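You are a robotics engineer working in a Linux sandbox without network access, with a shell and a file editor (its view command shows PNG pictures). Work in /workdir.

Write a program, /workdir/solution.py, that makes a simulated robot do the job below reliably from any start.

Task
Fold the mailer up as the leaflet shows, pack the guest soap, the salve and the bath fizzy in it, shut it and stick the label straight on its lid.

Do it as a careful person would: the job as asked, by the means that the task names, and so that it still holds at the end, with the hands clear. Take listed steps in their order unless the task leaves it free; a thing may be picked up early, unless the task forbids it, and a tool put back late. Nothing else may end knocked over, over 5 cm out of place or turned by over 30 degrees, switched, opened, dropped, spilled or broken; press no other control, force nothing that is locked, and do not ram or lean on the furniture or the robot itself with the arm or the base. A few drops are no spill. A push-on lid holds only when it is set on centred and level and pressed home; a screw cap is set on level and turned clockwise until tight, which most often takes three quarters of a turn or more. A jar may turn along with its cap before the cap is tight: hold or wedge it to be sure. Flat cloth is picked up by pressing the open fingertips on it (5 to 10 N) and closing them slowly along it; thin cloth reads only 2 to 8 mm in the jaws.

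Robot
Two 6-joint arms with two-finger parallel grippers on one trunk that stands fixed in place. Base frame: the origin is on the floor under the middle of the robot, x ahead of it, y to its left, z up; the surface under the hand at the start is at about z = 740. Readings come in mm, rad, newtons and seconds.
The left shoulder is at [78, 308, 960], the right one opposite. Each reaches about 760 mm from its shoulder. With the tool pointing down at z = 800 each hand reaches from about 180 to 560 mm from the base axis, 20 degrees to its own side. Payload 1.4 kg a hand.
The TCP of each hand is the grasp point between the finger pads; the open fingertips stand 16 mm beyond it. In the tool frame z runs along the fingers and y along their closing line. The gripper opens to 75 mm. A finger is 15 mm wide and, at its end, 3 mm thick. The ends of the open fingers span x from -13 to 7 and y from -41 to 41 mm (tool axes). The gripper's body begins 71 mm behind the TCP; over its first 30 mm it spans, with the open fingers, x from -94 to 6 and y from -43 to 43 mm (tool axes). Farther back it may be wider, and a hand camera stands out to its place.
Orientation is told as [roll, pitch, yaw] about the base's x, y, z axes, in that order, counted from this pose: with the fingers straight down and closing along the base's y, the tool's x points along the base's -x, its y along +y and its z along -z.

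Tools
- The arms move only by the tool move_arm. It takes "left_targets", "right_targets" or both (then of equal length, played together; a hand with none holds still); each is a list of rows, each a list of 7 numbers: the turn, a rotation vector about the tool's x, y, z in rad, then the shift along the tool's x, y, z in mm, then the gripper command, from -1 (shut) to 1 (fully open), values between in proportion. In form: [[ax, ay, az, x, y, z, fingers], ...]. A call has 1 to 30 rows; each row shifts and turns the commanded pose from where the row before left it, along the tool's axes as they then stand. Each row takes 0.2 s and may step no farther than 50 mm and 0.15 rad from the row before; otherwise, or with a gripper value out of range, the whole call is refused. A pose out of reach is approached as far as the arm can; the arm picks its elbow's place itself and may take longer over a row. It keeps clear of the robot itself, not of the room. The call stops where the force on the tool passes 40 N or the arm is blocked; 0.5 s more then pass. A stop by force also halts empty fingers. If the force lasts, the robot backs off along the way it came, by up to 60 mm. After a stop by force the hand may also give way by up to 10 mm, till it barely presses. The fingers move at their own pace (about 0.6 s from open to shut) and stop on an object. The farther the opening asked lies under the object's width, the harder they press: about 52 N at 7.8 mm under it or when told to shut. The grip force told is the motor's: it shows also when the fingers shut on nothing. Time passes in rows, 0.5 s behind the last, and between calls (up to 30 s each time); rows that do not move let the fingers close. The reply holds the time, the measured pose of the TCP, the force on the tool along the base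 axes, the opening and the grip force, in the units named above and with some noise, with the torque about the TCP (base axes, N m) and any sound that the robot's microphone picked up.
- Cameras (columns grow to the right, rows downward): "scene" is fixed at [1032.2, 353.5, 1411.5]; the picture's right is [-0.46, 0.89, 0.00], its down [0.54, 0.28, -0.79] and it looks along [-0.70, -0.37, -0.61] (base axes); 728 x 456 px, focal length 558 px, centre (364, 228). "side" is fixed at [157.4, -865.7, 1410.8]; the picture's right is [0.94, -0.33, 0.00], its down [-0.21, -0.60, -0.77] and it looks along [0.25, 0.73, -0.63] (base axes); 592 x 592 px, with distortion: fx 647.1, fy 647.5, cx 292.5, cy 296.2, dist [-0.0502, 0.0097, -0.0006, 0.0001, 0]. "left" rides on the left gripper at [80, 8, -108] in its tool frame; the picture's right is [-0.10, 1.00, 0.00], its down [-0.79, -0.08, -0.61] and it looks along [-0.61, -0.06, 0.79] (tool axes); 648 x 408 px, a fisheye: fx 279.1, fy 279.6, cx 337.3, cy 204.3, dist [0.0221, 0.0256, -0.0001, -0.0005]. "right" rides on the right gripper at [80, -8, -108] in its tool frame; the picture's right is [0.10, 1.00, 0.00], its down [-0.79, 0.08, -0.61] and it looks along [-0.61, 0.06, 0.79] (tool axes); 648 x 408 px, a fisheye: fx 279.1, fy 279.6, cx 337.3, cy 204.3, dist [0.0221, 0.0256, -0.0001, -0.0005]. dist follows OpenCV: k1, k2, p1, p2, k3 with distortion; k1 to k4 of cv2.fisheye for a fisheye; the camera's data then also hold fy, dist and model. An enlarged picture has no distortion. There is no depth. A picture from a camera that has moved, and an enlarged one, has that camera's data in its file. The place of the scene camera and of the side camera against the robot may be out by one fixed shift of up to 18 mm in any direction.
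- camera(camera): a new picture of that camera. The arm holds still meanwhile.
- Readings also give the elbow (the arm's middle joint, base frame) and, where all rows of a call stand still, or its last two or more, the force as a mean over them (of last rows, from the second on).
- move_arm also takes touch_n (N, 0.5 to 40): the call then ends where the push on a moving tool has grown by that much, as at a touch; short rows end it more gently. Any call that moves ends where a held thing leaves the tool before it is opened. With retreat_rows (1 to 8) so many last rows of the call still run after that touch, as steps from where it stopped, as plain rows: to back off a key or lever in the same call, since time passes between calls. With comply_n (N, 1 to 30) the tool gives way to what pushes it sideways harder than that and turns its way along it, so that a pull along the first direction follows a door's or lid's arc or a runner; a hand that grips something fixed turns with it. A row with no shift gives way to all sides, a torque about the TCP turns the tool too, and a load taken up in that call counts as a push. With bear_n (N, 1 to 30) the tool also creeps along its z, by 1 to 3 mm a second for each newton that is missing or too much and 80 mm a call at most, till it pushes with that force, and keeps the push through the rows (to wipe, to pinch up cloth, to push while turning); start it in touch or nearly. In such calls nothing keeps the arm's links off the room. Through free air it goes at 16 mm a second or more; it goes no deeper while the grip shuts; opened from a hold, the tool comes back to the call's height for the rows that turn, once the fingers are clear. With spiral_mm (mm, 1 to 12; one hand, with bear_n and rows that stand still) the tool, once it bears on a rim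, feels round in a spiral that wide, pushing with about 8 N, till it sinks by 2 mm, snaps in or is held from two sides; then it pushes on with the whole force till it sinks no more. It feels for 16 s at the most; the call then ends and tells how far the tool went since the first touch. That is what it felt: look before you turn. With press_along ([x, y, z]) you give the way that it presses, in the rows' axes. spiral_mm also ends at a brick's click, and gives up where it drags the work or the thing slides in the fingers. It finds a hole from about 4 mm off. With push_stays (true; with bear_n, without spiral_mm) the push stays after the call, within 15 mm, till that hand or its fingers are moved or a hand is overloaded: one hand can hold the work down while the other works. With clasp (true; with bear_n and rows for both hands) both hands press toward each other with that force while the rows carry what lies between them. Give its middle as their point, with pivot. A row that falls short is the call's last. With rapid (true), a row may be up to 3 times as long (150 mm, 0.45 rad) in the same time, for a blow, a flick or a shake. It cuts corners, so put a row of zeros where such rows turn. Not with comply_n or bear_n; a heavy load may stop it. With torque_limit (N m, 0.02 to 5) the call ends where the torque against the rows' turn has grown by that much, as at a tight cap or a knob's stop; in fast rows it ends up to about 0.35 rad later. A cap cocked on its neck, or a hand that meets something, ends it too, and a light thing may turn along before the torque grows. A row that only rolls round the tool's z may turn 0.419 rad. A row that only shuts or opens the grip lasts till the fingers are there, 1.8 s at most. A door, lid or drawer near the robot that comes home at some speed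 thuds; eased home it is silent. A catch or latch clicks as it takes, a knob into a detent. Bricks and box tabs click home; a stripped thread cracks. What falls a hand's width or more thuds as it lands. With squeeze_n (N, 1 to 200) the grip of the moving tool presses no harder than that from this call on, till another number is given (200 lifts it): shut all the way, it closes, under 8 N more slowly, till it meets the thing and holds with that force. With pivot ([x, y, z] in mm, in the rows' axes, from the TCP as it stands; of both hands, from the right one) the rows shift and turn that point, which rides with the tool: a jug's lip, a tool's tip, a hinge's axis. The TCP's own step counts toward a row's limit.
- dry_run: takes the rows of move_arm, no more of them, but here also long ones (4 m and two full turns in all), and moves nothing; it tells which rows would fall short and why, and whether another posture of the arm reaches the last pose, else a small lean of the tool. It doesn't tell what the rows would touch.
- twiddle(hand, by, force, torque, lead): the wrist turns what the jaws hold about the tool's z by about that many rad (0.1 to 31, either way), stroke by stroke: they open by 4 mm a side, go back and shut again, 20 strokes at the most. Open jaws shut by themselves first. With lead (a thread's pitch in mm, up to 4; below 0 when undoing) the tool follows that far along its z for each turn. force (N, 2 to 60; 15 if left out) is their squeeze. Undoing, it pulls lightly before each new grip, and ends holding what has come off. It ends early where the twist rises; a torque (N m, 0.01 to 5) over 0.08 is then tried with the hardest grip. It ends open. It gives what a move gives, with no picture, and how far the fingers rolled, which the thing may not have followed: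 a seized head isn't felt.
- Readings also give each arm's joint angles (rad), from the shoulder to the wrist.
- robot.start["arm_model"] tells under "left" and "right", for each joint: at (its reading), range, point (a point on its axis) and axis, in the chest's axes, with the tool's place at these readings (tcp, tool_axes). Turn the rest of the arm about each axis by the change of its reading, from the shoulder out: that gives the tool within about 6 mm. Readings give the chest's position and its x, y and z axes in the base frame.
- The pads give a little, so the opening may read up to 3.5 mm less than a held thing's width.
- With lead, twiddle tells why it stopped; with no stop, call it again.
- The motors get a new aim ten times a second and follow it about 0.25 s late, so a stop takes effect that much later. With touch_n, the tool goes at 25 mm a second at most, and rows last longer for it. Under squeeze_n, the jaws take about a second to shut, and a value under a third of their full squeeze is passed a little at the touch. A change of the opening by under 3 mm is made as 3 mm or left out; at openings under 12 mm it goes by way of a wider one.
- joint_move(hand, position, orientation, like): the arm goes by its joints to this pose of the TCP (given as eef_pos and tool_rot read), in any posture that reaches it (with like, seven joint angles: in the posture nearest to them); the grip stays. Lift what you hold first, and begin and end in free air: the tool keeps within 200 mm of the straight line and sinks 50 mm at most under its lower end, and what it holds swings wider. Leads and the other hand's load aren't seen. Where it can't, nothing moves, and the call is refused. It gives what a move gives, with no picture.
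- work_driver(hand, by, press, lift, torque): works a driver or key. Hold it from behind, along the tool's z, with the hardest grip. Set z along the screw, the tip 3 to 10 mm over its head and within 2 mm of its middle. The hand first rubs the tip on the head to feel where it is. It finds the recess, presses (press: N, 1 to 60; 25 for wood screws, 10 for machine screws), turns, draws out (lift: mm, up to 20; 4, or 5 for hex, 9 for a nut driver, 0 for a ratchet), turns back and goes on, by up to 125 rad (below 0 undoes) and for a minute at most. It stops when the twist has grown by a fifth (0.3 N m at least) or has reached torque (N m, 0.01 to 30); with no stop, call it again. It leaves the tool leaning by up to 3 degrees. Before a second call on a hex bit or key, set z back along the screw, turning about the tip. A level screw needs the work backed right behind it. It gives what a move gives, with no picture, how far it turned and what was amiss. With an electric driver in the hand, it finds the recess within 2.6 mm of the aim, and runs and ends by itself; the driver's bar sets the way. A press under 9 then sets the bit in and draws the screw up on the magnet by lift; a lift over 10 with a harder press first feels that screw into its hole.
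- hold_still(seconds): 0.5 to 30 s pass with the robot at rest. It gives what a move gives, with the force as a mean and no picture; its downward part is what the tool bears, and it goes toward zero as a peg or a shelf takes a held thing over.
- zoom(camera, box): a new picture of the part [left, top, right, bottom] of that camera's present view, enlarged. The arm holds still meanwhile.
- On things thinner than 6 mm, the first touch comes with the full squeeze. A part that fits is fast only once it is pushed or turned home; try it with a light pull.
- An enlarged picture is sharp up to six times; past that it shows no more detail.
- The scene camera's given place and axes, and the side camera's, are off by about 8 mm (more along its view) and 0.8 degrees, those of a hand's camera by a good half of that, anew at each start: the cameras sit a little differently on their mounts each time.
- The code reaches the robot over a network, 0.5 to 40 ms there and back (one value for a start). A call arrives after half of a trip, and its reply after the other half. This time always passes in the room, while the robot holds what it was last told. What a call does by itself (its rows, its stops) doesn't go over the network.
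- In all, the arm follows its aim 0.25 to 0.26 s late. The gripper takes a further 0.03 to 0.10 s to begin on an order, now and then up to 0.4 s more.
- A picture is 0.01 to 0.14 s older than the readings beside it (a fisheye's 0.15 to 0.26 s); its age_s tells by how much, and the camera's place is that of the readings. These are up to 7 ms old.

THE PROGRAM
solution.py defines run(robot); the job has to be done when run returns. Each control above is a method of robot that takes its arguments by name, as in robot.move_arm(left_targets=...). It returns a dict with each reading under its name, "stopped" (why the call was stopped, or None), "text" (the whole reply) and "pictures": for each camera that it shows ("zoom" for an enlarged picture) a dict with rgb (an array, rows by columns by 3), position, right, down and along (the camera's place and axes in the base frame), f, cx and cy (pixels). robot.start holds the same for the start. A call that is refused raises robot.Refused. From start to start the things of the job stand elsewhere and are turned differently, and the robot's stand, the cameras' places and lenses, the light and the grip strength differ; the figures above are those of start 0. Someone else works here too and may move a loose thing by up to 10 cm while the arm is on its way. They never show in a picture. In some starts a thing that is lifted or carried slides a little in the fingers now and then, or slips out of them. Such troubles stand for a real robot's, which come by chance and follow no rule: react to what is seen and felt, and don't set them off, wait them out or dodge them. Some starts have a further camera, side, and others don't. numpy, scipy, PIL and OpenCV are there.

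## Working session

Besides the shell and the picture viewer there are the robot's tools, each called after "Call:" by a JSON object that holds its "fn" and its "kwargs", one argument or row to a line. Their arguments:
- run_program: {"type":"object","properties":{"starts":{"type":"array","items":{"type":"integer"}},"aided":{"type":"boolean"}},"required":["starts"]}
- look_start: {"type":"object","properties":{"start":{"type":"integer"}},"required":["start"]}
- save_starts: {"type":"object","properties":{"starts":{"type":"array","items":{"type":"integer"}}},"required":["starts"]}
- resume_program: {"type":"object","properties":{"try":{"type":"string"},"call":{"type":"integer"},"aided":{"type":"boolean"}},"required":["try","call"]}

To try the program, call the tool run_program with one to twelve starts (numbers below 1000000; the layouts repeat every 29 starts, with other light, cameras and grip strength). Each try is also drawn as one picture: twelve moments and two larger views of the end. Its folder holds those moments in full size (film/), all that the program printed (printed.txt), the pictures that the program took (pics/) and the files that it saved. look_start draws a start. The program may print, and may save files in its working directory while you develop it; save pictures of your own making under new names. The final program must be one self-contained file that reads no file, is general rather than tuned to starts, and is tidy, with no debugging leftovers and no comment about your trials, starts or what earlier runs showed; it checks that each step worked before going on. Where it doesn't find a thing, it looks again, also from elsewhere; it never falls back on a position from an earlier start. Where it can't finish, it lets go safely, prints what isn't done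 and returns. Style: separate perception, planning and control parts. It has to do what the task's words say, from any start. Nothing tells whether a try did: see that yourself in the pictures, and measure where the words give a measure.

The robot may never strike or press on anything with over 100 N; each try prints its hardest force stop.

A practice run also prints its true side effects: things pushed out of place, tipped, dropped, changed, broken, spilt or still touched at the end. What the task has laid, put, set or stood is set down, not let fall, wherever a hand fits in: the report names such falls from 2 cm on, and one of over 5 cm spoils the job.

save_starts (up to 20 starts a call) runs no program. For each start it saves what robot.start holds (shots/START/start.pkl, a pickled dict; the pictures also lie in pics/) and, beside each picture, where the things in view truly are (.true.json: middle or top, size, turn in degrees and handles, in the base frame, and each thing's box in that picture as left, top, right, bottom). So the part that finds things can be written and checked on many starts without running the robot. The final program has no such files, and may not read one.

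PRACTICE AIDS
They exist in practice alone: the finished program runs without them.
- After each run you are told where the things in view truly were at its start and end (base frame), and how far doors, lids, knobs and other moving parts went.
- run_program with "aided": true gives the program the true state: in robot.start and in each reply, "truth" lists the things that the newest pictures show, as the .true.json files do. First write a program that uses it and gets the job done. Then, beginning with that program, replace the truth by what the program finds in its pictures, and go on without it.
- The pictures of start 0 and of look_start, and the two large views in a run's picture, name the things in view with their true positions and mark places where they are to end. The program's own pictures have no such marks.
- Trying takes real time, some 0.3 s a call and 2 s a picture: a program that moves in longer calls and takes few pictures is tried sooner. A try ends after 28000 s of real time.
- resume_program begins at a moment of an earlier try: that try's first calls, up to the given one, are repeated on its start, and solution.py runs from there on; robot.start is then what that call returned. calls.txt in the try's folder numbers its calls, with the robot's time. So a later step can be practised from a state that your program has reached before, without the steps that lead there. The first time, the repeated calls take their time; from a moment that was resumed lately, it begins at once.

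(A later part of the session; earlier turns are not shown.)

```bash
cd /workdir && grep -n "^import\|^from" src/00_head.py; grep -n "connectedComponents\|ndimage" src/*.py | cut -c1-160; cat > tmp/d19.py <<'E'
from vw import *
import copy
def data(d):
    d='runs/'+d; j=ck(d+'/ck_explore.pkl'); A=[]
    with open(d+'/views.pkl','rb') as fh:
        while True:
            x=pickle.load(fh)
            if x['tag']!='survey': break
            A.append(x)
    S=[];rays={}
    for h in HANDS:
        V=[list(decode([x]).values())[0] for x in A if x['cam']==h][1:][-9:]; rays[h]=fingertip_ray(V,j.rig.models[h].mount)
        S+=[(h,v.tips[h][0],locate_camera(v,v.box)) for v in V]
    return j,[s for s in S if s[2] is not None],rays,V[0].box
def report(M,S,box):
    for h in HANDS: print(h,round(np.linalg.norm(M[h].errors/ArmModel.SPREAD),1),*(M[h].errors/ArmModel.SPREAD).round(1).reshape(5,6))
    print(' res',[round(float(np.linalg.norm(apply(inverse(box@seen)@M[h].camera_on(M[h].true_pose(read)),(0,0,150))-(0,0,150))),1) for h,read,seen in S])
if __name__=='__main__':
  for d in sys.argv[1:]:
    j,S,rays,b=data(d); print(d); report(j.rig.models,S,j.box)
    M=copy.deepcopy(j.rig.models); box=calibrate(M,S,rays,b); report(M,S,box)
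E
./py tmp/d19.py 113_start83
```

```text
7:import contextlib
8:import copy
9:import functools
10:import itertools
11:import re
13:import cv2
14:import numpy as np
15:from scipy import ndimage
16:from scipy.optimize import least_squares, minimize
17:from scipy.spatial import cKDTree
18:from scipy.spatial.distance import cdist
src/00_head.py:15:from scipy import ndimage
src/30_view.py:118:        return ndimage.map_coordinates(self.field, [cells[..., 1], cells[..., 0]], order=1,
src/32_things.py:104:    return grid[2 + ndimage.gaussian_filter1d(votes, 1.5).argmax(), 0, 0]
113_start83
left 4.0 [-1.3  0.8 -0.5  1.  -0.2 -0.2] [-0.   0.2 -0.1  1.3  0.   0. ] [ 0.   0.  -0.   0.1 -0.   0. ] [ 1.6 -0.5 -0.9 -0.1 -0.7 -0.9] [ 1.7  0.4 -0.3 -1.5  0.5  0.1]
right 8.1 [ 1.1  2.2 -3.8  2.2  0.2 -0.8] [-0.  -0.2 -0.8  0.8 -0.1  0. ] [ 0.   0.  -0.   0.  -0.1  0. ] [ 2.4  0.7 -4.7 -0.  -2.8  0.8] [ 0.4 -0.5 -0.6 -0.1  0.8 -1.1]
 res [0.7, 0.4, 0.2, 0.5, 1.8, 2.3, 1.2, 0.4, 0.6, 3.0, 5.6, 5.9, 2.3, 3.0, 2.4, 1.9, 0.9, 0.7]
left 3.3 [ 0.   0.  -0.2  0.9 -0.2 -0.2] [0.  0.5 0.3 1.1 0.1 0. ] [-0.   0.  -0.   0.2  0.1  0. ] [ 0.9  0.4 -1.   0.3 -0.7  0. ] [ 1.6  0.4 -0.2 -1.6  0.8 -0.3]
right 3.9 [ 0.2  0.8  1.2  1.   0.2 -0.9] [ 0.   0.3  0.4  1.  -0.1  0. ] [ 0.   0.   0.  -0.   0.6  0. ] [ 1.5 -0.1 -0.6 -0.4 -2.4  0.1] [ 0.6 -0.6 -0.1 -0.1  0.1 -0.3]
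 res [0.6, 0.2, 0.3, 0.6, 1.0, 2.8, 0.7, 0.2, 0.2, 0.8, 0.8, 0.1, 0.2, 0.5, 1.6, 0.4, 0.5, 1.1]
```

```bash
cd /workdir && cat > tmp/e.py <<'E'
from rep import *
cut('src/30_view.py','    window = view.pixels(apply(view.pose @ inverse(mount), TIP_CORNER))','    top = dark[:, 1].min()','''    window = view.pixels(apply(view.pose @ inverse(mount), TIP_CORNER)) + np.mgrid[-40:40:0.25, -40:70:0.25].T
    brightness = np.mean([sample(view.rgb[..., 1], window) for view in views], 0)
    patches, _ = ndimage.label(brightness < np.percentile(brightness, (5, 75)) @ (0.45, 0.55))
    dark = window[patches == 1 + np.bincount(patches.ravel())[1:].argmax()]
''')
rep('src/20_arm.py','''    def misfit(x):
        adopt(x)
        box, rows''','''    def misfit(x, tolerance):
        adopt(x)
        box, rows''','np.r_[np.ravel(rows) / 0.4, x[3:], drift / 3]','np.r_[tolerance * np.arcsinh(np.ravel(rows) / 0.4 / tolerance), x[3:], drift / 3]',
'''    for loss in ("linear", "soft_l1", "cauchy"):
        best = least_squares(misfit, best, loss=loss, f_scale=2, max_nfev=25, ftol=1e-4).x''','''    for tolerance in (100, 4, 1.3):
        best = least_squares(misfit, best, args=(tolerance,), max_nfev=25, ftol=1e-4).x''')
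E
PYTHONPATH=. python tmp/e.py; python build.py exp/all.py; cp tmp/solution_117.py solution.py
cat > tmp/d20.py <<'E'
from vw import *
sys.path.insert(0,'tmp'); from d19 import *
for d in sys.argv[1:]:
    j,S,rays,b=data(d); M=copy.deepcopy(j.rig.models); t=time.time(); box=calibrate(M,S,rays,b); out=[]
    for h in HANDS:
        D=[]
        for x,y in ((250,-100),(330,-230),(450,-100),(300,50)):
            for hd,ln in ((180,(-25,0)),(-90,(20,0)),(-45,(0,0))):
                r=as_right(h,grip((x,y,760),hd,ln))
                if joint_margin(h,r)>0: D.append((inverse(box)@M[h].true_pose(r)-inverse(j.box)@j.rig.models[h].true_pose(r))[:3,3])
        out+=[h,round(np.linalg.norm(j.rig.models[h].errors/ArmModel.SPREAD),1),round(np.linalg.norm(M[h].errors/ArmModel.SPREAD),1),np.mean(D,0),np.abs(D).max(0)]
    print(d,*out,f'{time.time()-t:.0f}s',flush=True)
E
(./py tmp/d20.py 121_start213 121_start315 116_start115 121_start264 > tmp/o1.txt &  ./py tmp/d20.py 121_start278 121_start286 119_start193 118_start164 > tmp/o2.txt; wait); cat tmp/o1.txt tmp/o2.txt
```

```text
121_start213 left 3.6 3.4 [-0.1  0.1  0.3] [0.4 0.3 0.3] right 15.2 3.5 [-1.9 -0.3 11. ] [ 6.8  5.9 19.7] 4s
121_start315 left 18.2 2.8 [-4.5  1.6  3.8] [11.5 10.5  7.2] right 4.0 3.5 [-0.7  0.7  0.2] [4.1 8.  1.2] 5s
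116_start115 left 4.2 2.9 [-0.5  0.5 -0.4] [2.4 1.5 1. ] right 2.8 2.7 [0.  0.  0.1] [0.2 0.1 0.2] 3s
121_start264 left 2.7 2.5 [ 0.  -0.   0.5] [0.4 0.2 0.8] right 2.7 2.6 [-0.  -0.1 -0. ] [0.1 0.1 0.1] 4s
121_start278 left 3.3 3.1 [ 0.5 -0.1  0.6] [1.  0.7 1.3] right 4.2 3.5 [ 0.  -0.2  0.2] [0.3 0.5 0.4] 10s
121_start286 left 2.8 2.6 [-0.1 -0.1 -0.1] [0.3 0.2 0.4] right 4.1 3.8 [-0.4  0.1  0.2] [0.7 0.5 0.4] 5s
119_start193 left 4.5 4.3 [-0.  -0.  -0.1] [0.2 0.3 0.3] right 3.0 3.2 [ 0.  -0.1  0.1] [0.3 0.2 0.2] 5s
118_start164 left 4.5 4.4 [-0.  -0.1 -0.1] [0.2 0.2 0.2] right 2.6 2.8 [ 0.1 -0.   0.3] [0.2 0.1 0.4] 5s
```

```bash
cd /workdir
cat src/34_folded.py | sed -n 1,125p; cat tmp/d11.py; ./lg.sh 121 264 shut_lid | cut -c1-170 | head -50
```

```text
class BlankEdges:
    """Points along the edges of the blank's panels, and which of them a camera can see."""

    ORIGIN = np.array([-240, -130])

    def __init__(self):
        self.map = np.full((420, 480), -1, np.int16)
        loops = [(0, slot[::int(np.sign(slot[0].prod()))][::-1]) for slot in SLOTS]
        for index, panel in enumerate(PANELS.values()):
            cv2.fillPoly(self.map, [np.round(panel.outline - self.ORIGIN).astype(np.int32)], index)
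            loops.append((index, panel.outline))
        rims = [rim(loop, 0, 6) for _, loop in loops]
        steps = np.vstack([np.roll(points, -1, 0) - points for points in rims])
        self.panel = np.repeat([index for index, _ in loops], [len(points) for points in rims])
        self.points, self.along = np.vstack(rims) + steps / 2, unit(steps)

    def seen_from(self, view, frames):
        """The panel, the place on the face that looks at the camera and the normal in the picture, for open edges."""
        eyes = np.array([apply(inverse(frame), view.pose[:3, 3]) for frame in frames])
        facing = unit(eyes[self.panel] - self.points - (0, 0, CARD / 2))[:, 2:]
        points = self.points + (facing > 0) * (0, 0, CARD)
        here, further, outside = (carried(frames[self.panel], points + shift)
                                  for shift in (0, self.along, 2.5 * np.cross(self.along, (0, 0, 1))))
        pixels = view.pixels(here)
        seen = view.shows(pixels) & (np.abs(facing[:, 0]) > 0.1)
        for index, (frame, eye) in enumerate(zip(frames, eyes)):
            rays = apply(inverse(frame), outside) - eye
            share = (CARD / 2 - eye[2]) / (rays[:, 2] + 1e-9)
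            cells = np.clip(np.round((eye + share[:, None] * rays)[:, :2] - self.ORIGIN), 0, (479, 419)).astype(int)
            seen &= (self.map[cells[:, 1], cells[:, 0]] != index) | (share < 0) | ((share - 1) * np.linalg.norm(rays, axis=1) > 8)
        normals = unit(view.pixels(further) - pixels)[:, ::-1] * (-1, 1) * np.sign(facing)
        return self.panel[seen], points[seen], normals[seen]


EDGES = BlankEdges()
CREASES = ["pitch", "roll", *list(PANELS)[1:]]
PANEL_RIMS = [rim(panel.outline, CARD / 2, 25) for panel in PANELS.values()]


def carried(frames, points):
    """Each point as its own frame carries it."""
    return np.einsum("nij,nj->ni", frames[:, :3, :3], points) + frames[:, :3, 3]


class MailerFit:
    """Fits the mailer's place and creases to pictures, starting from what is expected.

    The unknowns, among them how far each camera is out, are counted in units of their likely size.
    """

    def __init__(self, views, box, angles, loose):
        self.cameras, self.views, self.box = list(views), list(views.values()), box
        self.expected = np.array([angles.get(name, 0.0) for name in CREASES])
        self.spread = np.r_[20, 20, 8, [20 if name in loose else 0.4 for name in CREASES]]
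        self.camera_spread = np.repeat([(1.5, 0.005) if name in HANDS else (0.6, 0) for name in views], 3, axis=1)
        self.x = np.zeros(self.spread.size + self.camera_spread.size)
        self.silhouette = Silhouette(self.views, ("teal", "wood"))

    def state(self, x):
        change = x[:self.spread.size] * self.spread
        return moved(self.box, *change[:3]), dict(zip(CREASES, self.expected + change[3:]))

    def frames(self, x):
        box, angles = self.state(x)
        return box @ np.array(list(panel_frames(angles).values()))

    def body(self, x):
        return [*map(apply, self.frames(x), PANEL_RIMS)]

    def cover(self, wide):
        """Roughly: the mailer is laid over as much teal and as little wood as can be."""
        def merit(x):
            return self.silhouette.score(self.body(x @ free)) - (300 if wide else 1500) * np.abs(x).sum()

        free = np.eye(self.x.size)[np.flatnonzero(self.spread > 3)]
        starts = itertools.product((0, -3, 3) if wide else (0,), repeat=3)
        self.x = max((climb(merit, np.pad(start, (0, len(free) - 3)), np.full(len(free), 0.8), 3) for start in starts),
                     key=merit) @ free

    def fits(self):
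        return self.silhouette.share(self.body(self.x)) > 0.88

    def slips(self, x):
        return x[self.spread.size:].reshape(-1, 6) * self.camera_spread

    def hand_error(self, hand, tip):
        """How far a hand's fingertips lie from where they were thought to be."""
        index = self.cameras.index(hand)
        slip = self.slips(self.x)[index]
        return slip[:3] + np.cross(slip[3:], (tip - self.views[index].pose)[:3, 3])

    def project(self, x, edges):
        frames = self.frames(x)
        for view, slip, (panels, points, *_) in zip(self.views, self.slips(x), edges):
            rays = (carried(frames[panels], points) - view.pose[:3, 3] - slip[:3]) @ rotation(slip[3:])
            yield view.pixels(view.pose[:3, 3] + rays), np.linalg.norm(rays, axis=1) / view.focal[0]

    def sharpen(self):
        """Exactly: its edges are drawn to the nearest borders of teal that face the same way."""
        borders = [np.concatenate([teal_borders(view, 3), teal_borders(view, 7), np.full((2, 1, 2), 1e4)], 1)
                   for view in self.views]
        trees = [cKDTree(np.c_[points, 12 * normals]) for points, normals in borders]
        for tolerance in (5, 4, 3, 2, 2, 1.5, 1, 1):
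            edges = [EDGES.seen_from(view, self.frames(self.x)) for view in self.views]
            targets, weights = [], []
            for (pixels, scale), (*_, normals), border, tree in zip(self.project(self.x, edges), edges, borders, trees):
                nearest, facing = border[:, tree.query(np.c_[pixels, 12 * normals])[1]]
                targets.append(nearest)
                weights.append(((facing * normals).sum(1) > 0.85)
                               / (1 + (np.linalg.norm(nearest - pixels, axis=1) * scale / (2 * tolerance)) ** 4))

            def misfit(x):
                return np.concatenate([((pixels - target) * edge[2]).sum(1) * scale * weight / tolerance ** 0.5
                                       for (pixels, scale), target, edge, weight in zip(self.project(x, edges), targets, edges, weights)] + [x])

            now = misfit(self.x)
            slopes = np.array([misfit(self.x + step) - now for step in 0.01 * np.eye(self.x.size)]).T / 0.01
            self.x = self.x - np.linalg.lstsq(slopes, now, rcond=None)[0]


def likeliest(views, box, states):
    """Of these states of its creases, the one that the mailer looks most like."""
    def merit(angles):
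        fit = MailerFit(views, box, angles, ())
        fit.cover(wide=False)
from vw import *
ims=[]
for d,lo in(('runs/121_start264',560),):
    O=observations(d)
    for n,xs in O.items():
        if n>=lo:
            V=decode(xs); B,A=true_state(V); v0=V['scene']
            fit=MailerFit(V,v0.box,v0.angles,()); fit.cover(False); fit.sharpen()
            print(n,len(xs),xs[0]['tag'],{k:round(v) for k,v in A.items() if k in('lid','tuck','front')},{k:round(v) for k,v in v0.angles.items() if k in('lid','tuck','front','back','left flap','right flap')},fit.silhouette.share(fit.body(fit.x)),[round(Silhouette([v],("teal","wood")).share(fit.body(fit.x)),2) for v in V.values()])
            if len(ims)<6: ims+=[wire(v,*fit.state(fit.x)) for v in V.values()]
montage(ims,len(V),400)
===== shut_lid call 531
#538   observe roll_tuck_in right 387,-10,-88 moved 3,1,0   
#539 roll_tuck_in R(37,51,136) F(4,-7,3) g32.5 | lf=90 tuck=145 | off 0,1,2
    tuck_stands_up False
    held_off 1.7
#543 release_flap L(-86,-22,115) F(3,3,-4) g19.9 | tuck=142 | off 0,1,2
#545 swing_lid_down R(38,-1,106) F(0,0,4) g35.4 | tuck=144 lid=39 back=91 | off 0,1,2
#550   observe swing_lid_down None 387,-10,-87 moved 0,0,1 lid=39(39) pitch=-2(0)  
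#551 swing_lid_down R(33,-48,55) F(-2,2,14) g62.7 | lid=91 tuck=89 | off -1,-4,-2
#552 held L(-324,-79,222) F(0,0,0) g0.0 R(33,-49,55) F(1,0,15) g62.7 | off -1,-4,-2
#553 swing_lid_down R(32,-54,169) F(0,0,-3) g62.7 | off -1,-4,-2
===== press_lid_home call 554
#564   observe observe_lid None 384,-9,-89 moved -1,-3,-3 lid=81(91)  
#565 press_lid_home R(35,-42,55) F(3,-1,16) g0.0 | off -1,-1,1
#566 held L(-320,-91,222) F(1,0,0) g0.0 R(35,-42,55) F(1,-2,18) g0.0 | off -1,-1,1
#567 press_lid_home R(31,-37,168) F(0,1,-3) g0.0 | off -1,-1,1
#577   observe observe_lid None 384,-10,-89 moved 0,0,0 lid=81(91)  
===== stick_label call 579
    find_label {'label': '502,-442,-72'}
    find_label {'label': '502,-441,-72'}
    plan_label ((15.012401937910473), (30, -20, 0), (36, -20, 0))
    plan_label ((15.012401937910473), (30, -20, 0), (36, -20, 0))
    plan_label ((20.6615400816931), (24, 10, 180), (30, 10, 180))
#595 face_label_hand R(86,-82,88) F(0,1,-3) g0.0 | tuck=98 lid=80 | off -2,10,4
MISHAP stick_label the mailer doesn't look as it should
#616 at L(-325,-75,222) F(0,0,0) g0.0 R(294,-132,219) F(0,-4,-2) g0.0 
#621 let_go L(-324,-50,299) F(1,-2,-1) g0.0 
#622 let_go R(298,-101,294) F(0,-4,-4) g0.0 
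#645 let_go L(-324,-48,299) F(0,-3,-2) g0.0 
#646 let_go R(298,-103,294) F(-2,-6,-3) g0.0 
#669 let_go L(-323,-46,300) F(0,0,0) g0.0 
#670 let_go R(298,-102,292) F(-2,-1,-3) g0.0 
FAILED stick the label on the mailer doesn't look as it should
```

```bash
cd /workdir && sed -i 's/,560),/,595),/; s/len(ims)<6/len(ims)<3/; s/montage(ims,len(V),400)/montage(ims,2,480)/' tmp/d11.py && ./py tmp/d11.py | cut -c1-250; grep -n "class Silhouette" -A36 src/32_things.py | cut -c1-150; grep -n "def nudge" -A8 src/47_pack.py; grep -n "def press_lid" -A8 src/4*.py | cut -c1-170
```

```text
596 16 face_label_hand {'tuck': 98, 'lid': 80, 'front': 90} {'front': 88, 'back': 87, 'lid': 81, 'tuck': 115, 'left flap': 91, 'right flap': 91} 0.8421699358303373 [np.float64(0.97), np.float64(0.98), np.float64(0.98), np.float64(0.48)]
624 16  {'tuck': 98, 'lid': 80, 'front': 90} {'front': 88, 'back': 87, 'lid': 81, 'tuck': 115, 'left flap': 91, 'right flap': 91} 0.8409283980582525 [np.float64(0.97), np.float64(0.98), np.float64(0.99), np.float64(0.47)]
648 16  {'tuck': 98, 'lid': 80, 'front': 90} {'front': 88, 'back': 87, 'lid': 81, 'tuck': 115, 'left flap': 91, 'right flap': 91} 0.8321475705769027 [np.float64(0.93), np.float64(0.98), np.float64(0.98), np.float64(0.48)]
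13:class Silhouette:
14-    """Tells how well a body, given as rims, covers what has its colours in some pictures."""
15-
16-    def __init__(self, views, colours):
17-        self.views = [(view, view.evidence(*colours)) for view in views]
18-
19-    def covered(self, rims):
20-        points, ends = np.vstack(rims), np.cumsum([len(points) for points in rims])[:-1]
21-        for view, evidence in self.views:
22-            mask = np.zeros(evidence.shape, np.uint8)
23-            for pixels in np.split(np.round(16 * view.pixels(points)).astype(np.int32), ends):
24-                cv2.fillPoly(mask, [pixels], 1, shift=4)
25-            yield evidence[mask.view(bool)]
26-
27-    def score(self, rims):
28-        return sum(values.sum() for values in self.covered(rims))
29-
30-    def share(self, rims):
31-        """How much of what the body covers, but for what hides it, has its colours."""
32-        values = np.concatenate(list(self.covered(rims)))
33-        return (values > 0).sum() / max(np.count_nonzero(values), len(values) / 3, 100)
34-
35-
36-DISC = arc(0, 0, 24, 0, 345, 24)
37-LABEL = [rim(rectangle(30, 45), 0)]
38-# For each thing: its colours and those round it, its rims, and the steps by which it may be `moved`.
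39-LOOKS = {"guest soap": (("pink cream white pale grey", "wood"), [rim(rectangle(35, 24), z) for z in range(0, 25, 3)], (8, 8, 8)),
40-         "salve": (("white pale grey", "wood"), [rim(DISC, 22)], (8, 8, 0)),
41-         "bath fizzy": (("green", "wood"), [rim(DISC, z) for z in range(1, 23, 3)], (8, 8, 0)),
42-         "label": (("white", "wood pale grey black"), LABEL, (8, 8, 8)),
43-         "loose label": (("white pale", "wood teal"), LABEL, (6, 6, 6))}
44-
45-
46-def fit_thing(views, name, guess, turns=(0,)):
47-    """A good's or the label's frame, from its outline near a guess; None if it doesn't show there."""
48-    colours, rims, steps = LOOKS[name]
49-    silhouette = Silhouette(views, colours)
74:def nudge():
75-    """A push on the end of the front wall turns the shut box a little."""
76-    touch = Waypoint((85, -62, 30), 0, (10, -20))
77-    return [touch.but(shift) for shift in ((0, -20, 60), (0, -15, 0), (0, 25, 0), (0, -10, 0), (0, -20, 60))]
78-
79-
src/45_folds.py:389:def press_lid(angle):
src/45_folds.py-390-    """Shut fingertips press the lid home near its front edge."""
src/45_folds.py-391-    touch = pressing_lid(angle, 92)
src/45_folds.py-392-    return [touch.but((0, 0, 45)), touch.but((0, 0, 5)), pressing_lid(91, 95, newtons=4), pressing_lid(91, 95, newtons=22)]
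src/45_folds.py-393-
src/45_folds.py-394-
```

View /workdir/tmp/m.png

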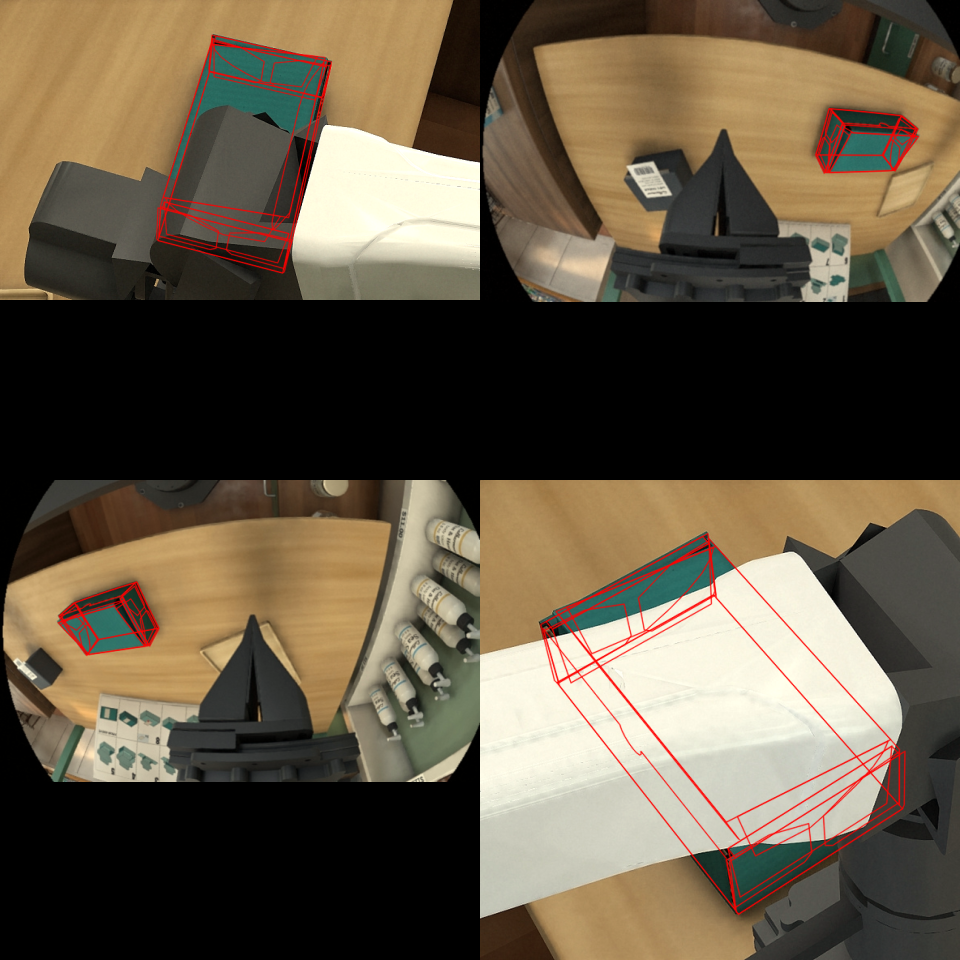

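```bash
cd /workdir && grep -ah "observe observe_lid\|observe press_lid_home" runs/1[12]*/log.txt | grep -o "lid=[0-9-]*([0-9-]*)" | sort | uniq -c | sort -k2 | tr '\n' ' '; echo; grep -a "face_label_hand [LR]" runs/1[012]*/log.txt runs/9*/log.txt | sed 's/runs.//; s/log.txt//' | cut -c1-150; grep -ah "plan_label" runs/11[89]*/log.txt runs/12*/log.txt | sed -E 's/.*plan_label \(\(?([0-9-]+).*/\1/' | sort -n | uniq -c | tr '\n' ' '; sed -n 1,72p src/47_pack.py
```

```text
      1 lid=38(38)       1 lid=38(39)       2 lid=40(40)       1 lid=40(41)       1 lid=41(39)       2 lid=42(41)       1 lid=47(48)       1 lid=47(52)       1 lid=48(52)       1 lid=48(54)       1 lid=49(55)       1 lid=51(54)       1 lid=52(52)       1 lid=54(54)       1 lid=55(54)       1 lid=56(55)       1 lid=69(70)       1 lid=71(71)       1 lid=80(91)      17 lid=81(91)      20 lid=82(91)       1 lid=83(86)      19 lid=83(91)      26 lid=84(91)       8 lid=85(91)       6 lid=86(91)       2 lid=87(91)      11 lid=88(91)       5 lid=89(91)      21 lid=90(91)      28 lid=91(91)       1 lid=93(91)       1 lid=95(36)       1 lid=98(41) 
100_start64/:#544 t823 face_label_hand R(86,-83,92) F(0,1,-3) g0.0 |  | off -3,11,5 z0 tilt0
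100_start69/:#595 t875 face_label_hand R(87,-82,85) F(-0,1,-3) g0.0 |  | off -2,12,4 z0 tilt0
100_start69/:#608 t893 face_label_hand R(88,-83,86) F(-0,1,-3) g0.0 |  | off -2,12,4 z0 tilt0
100_start69/:#621 t911 face_label_hand R(88,-83,86) F(1,0,-4) g0.0 | tuck=98 lid=80 | off -1,12,4 z0 tilt0
100_start70/:#545 t814 face_label_hand R(84,-83,89) F(-0,1,-4) g0.0 |  | off -3,10,4 z0 tilt0
100_start71/:#576 t873 face_label_hand R(84,-81,88) F(3,-1,-2) g0.0 |  | off -3,11,5 z0 tilt0
106_start100/:#548 t822 face_label_hand R(85,-83,89) F(-1,1,-3) g0.0 |  | off -2,10,4 z0 tilt0
106_start93/:#609 t914 face_label_hand R(86,-83,91) F(0,0,-4) g0.0 |  | off -3,11,5 z0 tilt0
106_start93/:#622 t932 face_label_hand R(87,-83,90) F(0,1,-3) g0.0 | tuck=91 lid=88 | off -2,11,5 z0 tilt0
106_start95/:#593 t894 face_label_hand R(84,-80,89) F(-1,2,-4) g0.0 |  | off -2,12,4 z0 tilt0
107_start104/:#574 t876 face_label_hand R(88,-82,86) F(-1,1,-3) g0.0 |  | off -2,11,4 z0 tilt0
107_start104/:#587 t894 face_label_hand R(90,-82,86) F(-0,0,-4) g0.0 | lid=90 | off -3,11,5 z0 tilt0
107_start98/:#531 t792 face_label_hand R(86,-86,86) F(1,1,-3) g0.0 |  | off -1,10,3 z0 tilt0
107_start98/:#544 t810 face_label_hand R(85,-86,88) F(-1,1,-3) g0.0 | tuck=98 lid=81 | off -1,9,3 z0 tilt0
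107_start98/:#557 t827 face_label_hand R(84,-85,88) F(-0,2,-4) g0.0 |  | off -1,11,4 z0 tilt0
107_start99/:#527 t791 face_label_hand R(86,-83,90) F(-0,3,-2) g0.0 |  | off -2,10,4 z0 tilt0
109_start122/:#566 t883 face_label_hand R(85,-82,89) F(1,0,-3) g0.0 |  
109_start122/:#579 t902 face_label_hand R(85,-82,89) F(1,-0,-4) g0.0 | tuck=98 lid=81 
109_start124/:#575 t871 face_label_hand R(84,-81,89) F(-1,1,-3) g0.0 | tuck=99 lid=79 | off -2,13,5 z0 tilt0
110_start127/:#535 t803 face_label_hand R(86,-85,88) F(-1,0,-3) g0.0 |  | off -1,13,4 z0 tilt0
110_start127/:#548 t821 face_label_hand R(83,-84,90) F(0,1,-4) g0.0 |  | off 0,12,4 z0 tilt0
110_start127/:#561 t839 face_label_hand R(84,-83,90) F(2,-1,-3) g0.0 | tuck=98 lid=80 | off 0,12,4 z0 tilt0
110_start128/:#560 t846 face_label_hand R(86,-83,88) F(1,1,-2) g0.0 |  | off -2,10,3 z0 tilt0
110_start129/:#550 t844 face_label_hand R(85,-84,88) F(1,1,-2) g0.0 |  | off -1,10,4 z0 tilt0
110_start133/:#600 t914 face_label_hand R(86,-81,86) F(-0,1,-4) g0.0 |  | off -2,11,4 z0 tilt0
110_start133/:#613 t932 face_label_hand R(86,-81,86) F(0,2,-4) g0.0 | tuck=98 lid=79 | off -2,13,5 z0 tilt0
111_start151/:#886 t1275 face_label_hand R(88,-80,88) F(-0,0,-3) g0.0 | lid=89 | off -3,12,6 z0 tilt0
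112_start21/:#697 t1050 face_label_hand R(86,-83,86) F(0,1,-3) g0.0 |  | off -3,9,4 z0 tilt0
112_start21/:#710 t1068 face_label_hand R(85,-82,87) F(1,1,-4) g0.0 | tuck=98 lid=79 | off -3,9,4 z0 tilt0
112_start21/:#723 t1086 face_label_hand R(86,-82,87) F(-2,4,-2) g0.0 | front=90 | off -3,10,4 z0 tilt0
112_start24/:#581 t877 face_label_hand R(84,-87,90) F(-1,0,-3) g0.0 |  | off -2,9,3 z0 tilt0
112_start24/:#594 t896 face_label_hand R(83,-86,89) F(-0,1,-4) g0.0 | tuck=90 lid=90 | off -2,9,3 z0 tilt0
113_start50/:#584 t889 face_label_hand R(86,-83,88) F(1,0,-3) g0.0 |  | off -2,10,4 z0 tilt0
113_start50/:#597 t907 face_label_hand R(86,-83,89) F(-1,-0,-4) g0.0 | tuck=98 lid=80 | off -1,10,5 z0 tilt0
113_start50/:#610 t925 face_label_hand R(85,-83,89) F(-0,2,-2) g0.0 |  | off -2,9,5 z0 tilt0
113_start52/:#645 t942 face_label_hand R(83,-82,88) F(-1,1,-4) g0.0 |  | off -5,16,7 z0 tilt0
113_start52/:#658 t960 face_label_hand R(85,-81,88) F(-0,1,-3) g0.0 |  | off -3,13,6 z0 tilt0
113_start52/:#671 t977 face_label_hand R(84,-83,89) F(-0,0,-2) g0.0 |  | off -3,12,5 z0 tilt0
113_start52/:#702 t1012 face_label_hand R(86,-83,87) F(-1,1,-3) g0.0 |  
113_start52/:#715 t1029 face_label_hand R(86,-84,88) F(1,-3,-2) g0.0 |  
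113_start52/:#728 t1048 face_label_hand R(85,-82,87) F(0,0,-3) g0.0 |  | off -4,15,6 z0 tilt0
113_start53/:#603 t933 face_label_hand R(87,-85,88) F(-0,0,-4) g0.0 |  | off -2,9,4 z0 tilt0
113_start54/:#629 t950 face_label_hand R(83,-82,88) F(0,1,-3) g0.0 |  | off -1,13,5 z0 tilt0
116_start112/:#633 t961 face_label_hand R(84,-83,89) F(-1,2,-2) g0.0 |  | off -1,11,4 z0 tilt0
116_start79/:#628 t920 face_label_hand R(88,-80,87) F(1,1,-3) g0.0 | lid=79 | off -4,11,5 z0 tilt0
116_start79/:#641 t938 face_label_hand R(89,-81,87) F(1,1,-3) g0.0 | tuck=99 | off -4,12,6 z0 tilt0
116_start82/:#617 t940 face_label_hand R(86,-83,89) F(-1,0,-3) g0.0 |  | off -2,12,4 z0 tilt0
116_start82/:#630 t959 face_label_hand R(84,-83,88) F(-0,1,-2) g0.0 | tuck=98 lid=79 | off -3,12,5 z0 tilt0
118_start162/:#640 t941 face_label_hand R(84,-86,89) F(0,1,-3) g0.0 | lf=89 | off -2,10,5 z0 tilt0
118_start162/:#653 t958 face_label_hand R(83,-85,90) F(-0,2,-3) g0.0 | tuck=98 lid=80 | off -2,9,4 z0 tilt0
118_start169/:#618 t926 face_label_hand R(85,-86,92) F(-1,2,-3) g0.0 |  | off -2,9,5 z0 tilt0
118_start169/:#631 t944 face_label_hand R(85,-86,93) F(1,1,-3) g0.0 | tuck=91 lid=89 | off -2,9,4 z0 tilt0
119_start189/:#614 t954 face_label_hand R(88,-85,89) F(1,1,-2) g0.0 |  | off -3,8,4 z0 tilt0
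119_start189/:#627 t972 face_label_hand R(87,-85,89) F(-1,2,-4) g0.0 | tuck=98 lid=80 | off -3,8,3 z0 tilt0
119_start191/:#613 t958 face_label_hand R(85,-84,86) F(-0,2,-4) g0.0 |  | off -2,10,4 z0 tilt0
119_start191/:#626 t977 face_label_hand R(86,-85,85) F(0,2,-4) g0.0 | tuck=98 lid=79 | off -1,10,5 z0 tilt0
119_start191/:#639 t995 face_label_hand R(85,-84,85) F(0,1,-4) g0.0 |  | off -1,10,4 z0 tilt0
119_start191/:#652 t1014 face_label_hand R(86,-83,84) F(-1,1,-3) g0.0 |  | off -1,9,4 z0 tilt0
119_start198/:#602 t919 face_label_hand R(84,-83,87) F(1,0,-4) g0.0 |  | off -3,11,5 z0 tilt0
119_start198/:#615 t937 face_label_hand R(85,-83,87) F(-0,1,-4) g0.0 | tuck=98 lid=79 | off -3,11,4 z0 tilt0
120_start241/:#598 t857 face_label_hand R(85,-83,88) F(1,0,-3) g0.0 |  | off -2,13,4 z0 tilt0
120_start241/:#611 t875 face_label_hand R(84,-83,87) F(-1,0,-3) g0.0 | tuck=96 lid=82 | off -2,12,4 z0 tilt0
120_start244/:#578 t867 face_label_hand R(88,-84,91) F(-0,0,-3) g0.0 |  | off -1,10,4 z0 tilt0
120_start245/:#620 t951 face_label_hand R(87,-81,89) F(-0,2,-5) g0.0 |  | off -2,11,4 z0 tilt0
120_start245/:#633 t970 face_label_hand R(86,-82,88) F(0,0,-4) g0.0 | tuck=98 lid=80 | off -3,11,5 z0 tilt0
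120_start253/:#594 t878 face_label_hand R(85,-80,89) F(1,1,-4) g0.0 |  | off -3,11,5 z0 tilt0
120_start253/:#607 t897 face_label_hand R(86,-81,88) F(2,1,-3) g0.0 | tuck=99 lid=78 | off -3,10,5 z0 tilt0
120_start253/:#620 t916 face_label_hand R(84,-81,90) F(-0,0,-4) g0.0 |  | off -3,10,5 z0 tilt0
120_start257/:#658 t1011 face_label_hand R(87,-86,88) F(-1,1,-4) g0.0 |  | off -1,11,4 z0 tilt0
120_start257/:#671 t1030 face_label_hand R(87,-86,88) F(-0,1,-3) g0.0 |  | off -0,10,3 z0 tilt0
121_start264/:#595 t875 face_label_hand R(86,-82,88) F(0,1,-3) g0.0 | tuck=98 lid=80 | off -2,10,4 z0 tilt0
121_start267/:#589 t896 face_label_hand R(84,-83,90) F(-0,1,-4) g0.0 |  | off -2,11,4 z0 tilt0
121_start267/:#602 t914 face_label_hand R(83,-83,89) F(-1,-0,-4) g0.0 | tuck=98 lid=80 | off -2,10,4 z0 tilt0
121_start269/:#614 t906 face_label_hand R(85,-83,90) F(0,1,-2) g0.0 |  | off -1,10,4 z0 tilt0
121_start269/:#627 t925 face_label_hand R(87,-83,89) F(0,0,-3) g0.0 |  | off -1,10,4 z0 tilt0
121_start272/:#562 t829 face_label_hand R(85,-83,89) F(-1,3,-4) g0.0 |  | off -1,13,4 z0 tilt0
121_start272/:#575 t848 face_label_hand R(84,-81,89) F(1,1,-3) g0.0 | tuck=93 lid=87 | off -1,12,4 z0 tilt0
121_start272/:#588 t866 face_label_hand R(85,-82,89) F(-0,1,-3) g0.0 | tuck=97 lid=82 | off -1,13,5 z0 tilt0
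121_start278/:#693 t1021 face_label_hand R(86,-84,87) F(-0,0,-3) g0.0 |  | off -2,10,4 z0 tilt0
121_start278/:#706 t1040 face_label_hand R(86,-84,88) F(0,-0,-4) g0.0 | tuck=98 lid=79 | off -2,10,5 z0 tilt0
121_start286/:#739 t1122 face_label_hand R(87,-83,90) F(1,-0,-4) g0.0 |  | off -0,12,5 z0 tilt0
      1 -43       2 -41       1 -36       1 -31       1 -30       2 -29       1 -28       1 -25       1 -18       2 -12       5 -11       2 -9       2 -7       1 -6       1 -5       2 -4       2 -3       2 -2       3 -1       1 -0       2 0       2 1       1 2       1 3       2 4       2 5       1 8       2 9       1 10       4 11       2 12       6 13      10 14      13 15       2 16       2 17       4 18       9 19       9 20      14 21     123 22 LABEL_SPOT = pose((21, 1, 60))
DROOP_SKEW = 2.2    # degrees by which a drooping label looks turned from its left side


def holding_label(tilt, slant, heading):
    """Fingers round the near end of a label that lies at the origin; they bend that end up by `tilt`."""
    spot = np.array([slant / 4, -33, 0])
    flat = Waypoint(spot, heading, (0, -90))
    return flat.but(pose=turn_about((0, -22, 0), RIGHTWARD, -tilt) @ turn_about(spot, -DOWN, slant) @ flat.pose)


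def hanging_label(hold):
    """The frame of the held label, which droops a little, in that of the fingertips."""
    return moved(inverse(holding_label(6, *hold[1:]).pose), 0, 0, 0, -6.5, -14)


def label_balls(hold):
    """Balls round the held label's free end, in the frame of the fingertips."""
    return [(*apply(hanging_label(hold), (x, 40, 0)), 10) for x in (-25, 0, 25)]


def label_aim(slip):
    """Where to aim a label that has slid in the fingers; a slip within the measuring error counts less."""
    change = place_of(slip) - (0, 0, DROOP_SKEW)
    return moved(LABEL_SPOT, *change * np.clip((change / (18, 16, 5)) ** 2, (0.3, 0.6, 0), 1))


def plan_label(room, label, box):
    """The room (mm) that the right arm has, and its holds on the label at the feeder and on the lid."""
    def room_to_take(hold):
        return min(room.margin("right", label @ step.pose) for step in take_label(hold)[:4])

    def room_to_lay(hold):
        stroke = placed(LABEL_SPOT, leave_label(lay_label(hold)[-1]))[1:]
        over_lid = box_distance(finger_edges(stroke[0].pose, stroke[0].opening), 0, (98, 57, 60)).min()
        return min(14 + 3 * over_lid, *(room.margin("right", box @ step.pose) for step in stroke))

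    def best_hold(room_to, turn, steepest):
        return max((min(22, room_to((tilt, *turn))) - tilt / 4, (tilt, *turn)) for tilt in range(24, steepest + 1, 6))

    options = [(best_hold(room_to_take, turn, 54), best_hold(room_to_lay, turn, 42))
               for turn in itertools.product(range(-40, 41, 10), (0, 180))]
    (first, take), (second, lay) = max(options, key=lambda holds: holds[0][0] + holds[1][0] - abs(holds[0][1][1]) / 20)
    return min(first + take[0] / 4, second + lay[0] / 4), take, lay


def take_label(hold):
    """One finger goes well under the label's free end, and the hand rises clear of the feeder before it shuts."""
    pinch, opening = holding_label(*hold).but((0, 4, 2)), 27 / cosd(hold[0])
    around = pinch.but((0, opening / 2 * sind(hold[0]) - 34, 0) - pinch.pose[:3, 3] * (0, 1, 1), opening=opening)
    return [around.but((0, -35, 4)), around, around.but((0, 0, 7)), pinch.but(opening=22), pinch, pinch,
            pinch.but((0, 0, 25)), pinch.but((0, -5, 75))]


def lay_label(hold):
    """The hanging label's far end meets the lid first, and the rest is rolled down from there."""
    pinch = holding_label(*hold)
    origin = pinch.but(-pinch.pose[:3, 3] * (0, 1, 1))
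    stroke = [origin.but((-1, 47 - 77.5 * cosd(slope), 77.5 * sind(slope))) for slope in np.linspace(hold[0] + 16, 9, 6)]
    return [stroke[0].but((0, 0, 25)), *stroke]


def leave_label(pinch):
    apart = pinch.but(opening=12)
    return [apart, apart, apart.but((0, -32, 0))]


def dab(y):
    """The left hand's fingertips press the label down at one spot."""
    touch = Waypoint(apply(LABEL_SPOT, (0, y, 0)) * (-1, 1, 1), -10, (44, 16)).against(DOWN)
    return [touch.but((0, 0, 10)), touch.but(force=10 * DOWN), touch.but(force=10 * DOWN), touch.but((0, 0, 10))]
grep: runs/9*/log.txt: No such file or directory
```

```bash
cd /workdir && ./lg.sh 121 278 shut_lid press_lid_home | cut -c1-150; ./lg.sh 121 286 shut_lid press_lid_home | cut -c1-150; cat exp/f4.py | head -30; sed -n 125,140p src/34_folded.py; grep -n "def roll_tuck" -A14 src/45_folds.py
```

```text
===== shut_lid call 544
INJECTED tuck
#551   observe roll_tuck_in right 390,-25,-89 moved 5,-1,-1   
#552 roll_tuck_in R(37,48,133) F(2,-6,-1) g35.4 | lf=92 | off -5,-4,-3
    tuck_stands_up True
#555 roll_tuck_in R(40,45,240) F(-1,1,-3) g49.9 | tuck=38 | off -5,-4,-3
MISHAP shut_lid the finger has slipped off the tuck
#555 at L(-90,31,100) F(0,0,2) g2.1 R(40,45,240) F(-1,1,-3) g49.9 | off -5,-4,-3
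#560 let_go R(51,22,309) F(2,0,-3) g61.9 | off -5,-4,-3
#561 let_go L(-89,-16,146) F(4,4,-2) g26.0 | off -5,-4,-3
#568   observe  None 386,-21,-91 moved -4,-3,-2 lid=2 tuck=35   1.0s
----- shut_lid again
#576 pinch_flap R(88,27,96) F(2,-2,4) g2.1 | off 1,2,-1
#578 release_flap R(86,-24,111) F(-2,3,-5) g20.0 | off 1,2,-1
#586   observe pinch_flap left 388,-24,-92 moved 2,3,-1   trim -5,-4,-1
#587 pinch_flap L(-89,30,100) F(-2,-1,2) g2.1 | off 2,-1,0
#594   observe roll_tuck_in right 387,-26,-93 moved 2,-1,-1   trim 2,-3,1
#595 roll_tuck_in R(35,53,134) F(2,-4,3) g35.1 | lf=89 tuck=44 | off 1,5,3
    tuck_stands_up True
#598 roll_tuck_in R(39,51,229) F(1,-1,-3) g49.9 | off 2,5,3
MISHAP shut_lid the finger has slipped off the tuck
#598 at L(-91,30,100) F(-2,-1,2) g2.1 R(39,51,229) F(1,-1,-3) g49.9 | off 2,5,3
#603 let_go R(48,26,296) F(2,-1,-3) g61.9 | off 2,5,3
#604 let_go L(-90,-18,143) F(-1,1,-5) g26.0 | off 2,5,3
#611   observe  None 391,-28,-91 moved 2,4,3 lid=2 tuck=40   1.0s
----- shut_lid again
#619 pinch_flap R(89,28,97) F(0,0,3) g2.1 | off -2,0,1
#621 release_flap R(86,-24,113) F(-2,3,-5) g20.0 | off -2,0,1
#629 pinch_flap L(-88,30,99) F(0,0,0) g2.1 | lf=90 
#637 roll_tuck_in R(37,49,135) F(3,-7,2) g35.1 | tuck=145 | off 1,1,1
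    tuck_stands_up False
    held_off 1.1
#641 release_flap L(-86,-24,113) F(2,3,-5) g20.0 | off 1,1,1
#643 swing_lid_down R(37,-1,105) F(-3,3,0) g35.4 | lid=39 back=91 | off 1,1,1 z2 tilt2
#648   observe swing_lid_down None 394,-30,-89 moved 2,2,1 lid=39(39) pitch=-4(2)  
#649 swing_lid_down R(33,-49,55) F(-2,2,16) g64.2 | lid=91 tuck=89 | off -2,-6,-2
#650 held L(-342,-99,221) F(0,-2,-3) g0.0 R(33,-49,55) F(-1,2,17) g64.2 | off -2,-6,-2
#651 swing_lid_down R(33,-54,168) F(0,0,-3) g64.2 | off -2,-6,-2
===== press_lid_home call 652
===== shut_lid call 588
INJECTED tuck
#595   observe roll_tuck_in right 388,2,-91 moved 0,2,0   
#596 roll_tuck_in R(38,50,133) F(4,-7,-1) g34.7 
    tuck_stands_up True
#599 roll_tuck_in R(40,46,243) F(-1,-1,-3) g49.7 | tuck=38 | off 0,1,-1
MISHAP shut_lid the finger has slipped off the tuck
#599 at L(-87,27,96) F(-2,-2,2) g2.2 R(40,46,243) F(-1,-1,-3) g49.7 | off 0,1,-1
#604 let_go R(51,23,312) F(0,1,-3) g61.7 
#605 let_go L(-83,-23,137) F(4,4,-3) g26.1 
#612   observe  None 387,2,-91 moved -1,-1,-1 lid=3 tuck=36   1.0s
----- shut_lid again
#621 pinch_flap R(89,27,99) F(0,-1,3) g2.2 | off 0,2,-1
#623 release_flap R(89,-26,111) F(-4,2,-4) g20.2 | off 0,2,-1
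#632 pinch_flap L(-86,28,97) F(1,2,0) g2.2 | off 2,1,-1
#640 roll_tuck_in R(34,55,137) F(2,-3,1) g35.3 | lf=87 tuck=43 | off 5,9,4
    tuck_stands_up True
#643 roll_tuck_in R(41,49,229) F(-1,0,-3) g50.0 | off 4,7,3
MISHAP shut_lid the finger has slipped off the tuck
#643 at L(-87,27,96) F(0,2,0) g2.2 R(41,49,229) F(-1,0,-3) g50.0 | off 4,7,3
#648 let_go R(51,25,297) F(1,0,-4) g61.9 | off 4,7,3
#649 let_go L(-83,-22,136) F(3,2,-4) g26.1 | off 4,7,3
#656   observe  None 392,-2,-89 moved 3,5,3 lid=3 tuck=41   1.0s
----- shut_lid again
#664 pinch_flap R(89,27,98) F(2,-2,3) g2.2 | off 1,2,0
#666 release_flap R(88,-25,111) F(-3,2,-4) g20.2 | off 1,2,0
#674 pinch_flap L(-86,27,96) F(0,-2,3) g2.2 | lf=91 | off 2,2,0
#682 roll_tuck_in R(37,49,136) F(3,-6,2) g35.6 | lf=89 tuck=143 | off 2,3,1
    tuck_stands_up False
    held_off 1.4
#686 release_flap L(-84,-26,110) F(1,2,-5) g20.2 | off 2,3,1
#688 swing_lid_down R(39,-1,105) F(2,1,5) g34.9 | lid=39 back=91 | off 2,3,1 z1 tilt1
#693   observe swing_lid_down None 394,-4,-88 moved 2,2,1 lid=39(39) pitch=-2(1)  
#694 swing_lid_down R(34,-49,54) F(-1,-1,15) g64.4 | lid=91 tuck=89 | off -1,-4,-2
#695 held L(-317,-94,218) F(1,-3,-2) g0.0 R(34,-49,54) F(-1,1,16) g64.4 | off -1,-4,-2
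#696 swing_lid_down R(32,-54,169) F(0,1,-3) g64.4 | off -1,-4,-2
===== press_lid_home call 697

def run(robot):
    global straddling_tuck
    job=begin(robot); H=int(robot.start['pictures']['scene']['rgb'][::7,::7].sum())
    _roll=Job.roll_tuck_in; _st=straddling_tuck
    def roll_tuck_in(job):
        global straddling_tuck
        Job.roll_tuck_in=_roll; say('INJECTED tuck')
        straddling_tuck=lambda l,t,r,o,n:_st(l,t,r+(16 if t<130 else 0),o,n)
        try: _roll(job)
        finally: straddling_tuck=_st
    if H%3==0: Job.roll_tuck_in=roll_tuck_in
    spy('tuck_stands_up',lambda r,*a:r)
    steps(job)
        fit.cover(wide=False)
        return fit.silhouette.score(fit.body(fit.x))

    return max(states, key=merit)


def tuck_stands_up(view, box, angles):
    """Whether a picture from before the box shows the tuck over the open lid."""
    outer_part = apply(box @ panel_frames(angles | {"tuck": 44})["tuck"] @ pose((30, 252, 0)), rim(rectangle(40, 16), 0))
    return Silhouette([view], ("teal", "wood")).share([outer_part]) > 0.2


368:def roll_tuck(lid=0.0):
369-    """The front finger pushes the half-bent tuck round, till tuck and lid stand between the fingers like a roof."""
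370-    steps = [straddling_tuck(*step, max(lean, lid - 49)) for *step, lean in (
371-        (0, 44, 38, 50, -28), (2, 70, 37, 60, -24), (3, 100, 37, 60, -18), (3, 125, 40, 55, -10), (3, 150, 42, 35, -7))]
372-    return with_lid(lid, [steps[0].but((0, 8, 12), back=15), *steps])
373-
374-
375-def pressing_lid(lid, radius, opening=0.0, lean=0.0, newtons=0.0):
376-    """The rear finger is on the lid, `radius` from its hinge."""
377-    spot = apply(panel_frames({"back": 89, "lid": lid})["lid"], (30, 114.3 + radius, 0))
378-    return Waypoint(spot, 0, (12, lean), opening, newtons * DOWN, finger=-FORWARD)
379-
380-
381-def lower_lid(start=0.0):
382-    """The lid is swung down by that roof, and the tuck let go only once it is inside the front wall."""
```

```bash
cd /workdir && grep -n "def straddling_tuck" -A6 src/45_folds.py; grep -n '"tuck"' src/10_mailer.py; grep -n "roll_tuck\|press_lid" src/48_places.py; grep -n "class Waypoint" -A26 src/45_folds.py; cat > tmp/d21.py <<'E'
from vw import *
import re
T=[]
for f in sorted(glob.glob('runs/11[6-9]_start*/log.txt')+glob.glob('runs/12*_start*/log.txt')):
    s=open(f,errors='ignore').read()
    if '===== shut_lid' in s:
        m=re.findall(r'tuck=(\d+)',s[:s.index('===== shut_lid')])
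        if m: T.append(int(m[-1]))
print(sorted(T))
for t in (36,44,50):
    fr=panel_frames({'back':89,'tuck':t})['tuck']; y=PANELS['tuck'].outline[:,1]; print(t,apply(fr,(30,y.min(),0)),apply(fr,(30,y.max(),0)),apply(fr,(30,y.max(),CARD)))
for s in roll_tuck(0): e=finger_edges(s.pose,s.opening); print(s.pose[:3,3],s.pose[:3,2].round(2),s.opening,e[e[:,1].argmax()],e[e[:,1].argmin()])
E
./py tmp/d21.py
```

```text
351:def straddling_tuck(lid, tuck, radius, opening, lean):
352-    """The front finger is on the tuck, `radius` from its crease, the other one behind the lid."""
353-    frame = panel_frames({"back": 89, "lid": lid, "tuck": tuck})["tuck"]
354-    return Waypoint(apply(frame, (36, 223 + radius, 0)), 0, (15, lean), opening, finger=FORWARD)
355-
356-
357-def with_lid(angle, stroke):
38:        "tuck": Panel("lid", (0, 223), (0, 1), both_halves([(82, 223)] + arc(60, 252, 22, 0, 90))),
29:                               "right": flap + [holding_tuck(0, 80, 35)] + ends(roll_tuck()) + lower_lid()[2:6]}),
3:class Waypoint:
4-    """Where a hand is to be, how far open, and with what force (N) it is to push there.
5-
6-    With `finger`, the position is that of the inner face of the finger that lies in that direction.
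7-    """
8-
9-    def __init__(self, position, heading, lean=(0, 0), opening=0.0, force=(0, 0, 0), finger=None):
10-        self.pose = grip(position, heading, lean)
11-        if finger is not None:
12-            self.pose = self.pose @ pose((0, -np.sign(self.pose[:3, 1] @ finger) * opening / 2, 0))
13-        self.opening = opening
14-        self.force = np.array(force, float)
15-
16-    def but(self, shift=(0, 0, 0), back=0.0, **changes):
17-        """A copy that is shifted, drawn back along the fingers, or otherwise changed."""
18-        result = copy.copy(self)
19-        vars(result).update(changes)
20-        result.pose = pose(shift) @ result.pose @ pose((0, 0, -back))
21-        return result
22-
23-    def against(self, direction, newtons=0.0):
24-        """A copy whose fingertips' foremost corner in that direction, not their middle, is there."""
25-        reach = np.abs(np.asarray(direction) @ self.pose[:3, :2]) @ (TIP_WIDTH / 2, TIP_THICKNESS)
26-        return self.but(-reach * np.asarray(direction), force=newtons * np.asarray(direction))
27-
28-
29-def for_hand(hand, stroke):
[41, 42, 43, 43, 43, 43, 43, 43, 43, 43, 43, 43, 43, 43, 43, 43, 43, 43, 43, 43, 43, 43, 43, 44, 44, 44, 44, 44, 44, 44, 44, 44, 44, 44, 44, 44, 44, 44, 44, 44, 44, 44, 44, 44, 44, 44, 44, 44, 44, 44, 44, 44, 44, 44, 44, 44, 44]
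36 [ 30.   60.6 168.8] [ 30.   31.4 210.6] [ 30.   28.9 208.9]
44 [ 30.   60.5 169. ] [ 30.   25.7 206.3] [ 30.   23.5 204.3]
50 [ 30.   60.4 169.1] [ 30.   21.9 202.6] [ 30.   19.9 200.3]
[ 41.3  57.7 233.1] [-0.2  0.5 -0.8] 50 [ 48.8  82.4 244.4] [-35.2 -23.9 293.3]
[ 37.6  56.7 208.4] [-0.2  0.5 -0.8] 50 [ 45.1  81.4 219.7] [-39.  -25.  268.5]
[ 37.6  48.5 193.5] [-0.2  0.4 -0.9] 60 [ 45.2  78.6 205.1] [-38.5 -34.  257. ]
[ 37.2  45.8 170.9] [-0.2  0.3 -0.9] 60 [ 44.3  76.9 179.3] [-38.  -30.8 242.5]
[ 36.6  48.  149.8] [-0.3  0.2 -0.9] 55 [ 61.6  86.8 223.6] [-37.3 -16.9 231.7]
[ 36.3  50.  133.7] [-0.3  0.1 -1. ] 35 [ 60.8  82.9 204.2] [-37.1  -1.1 220. ]
```

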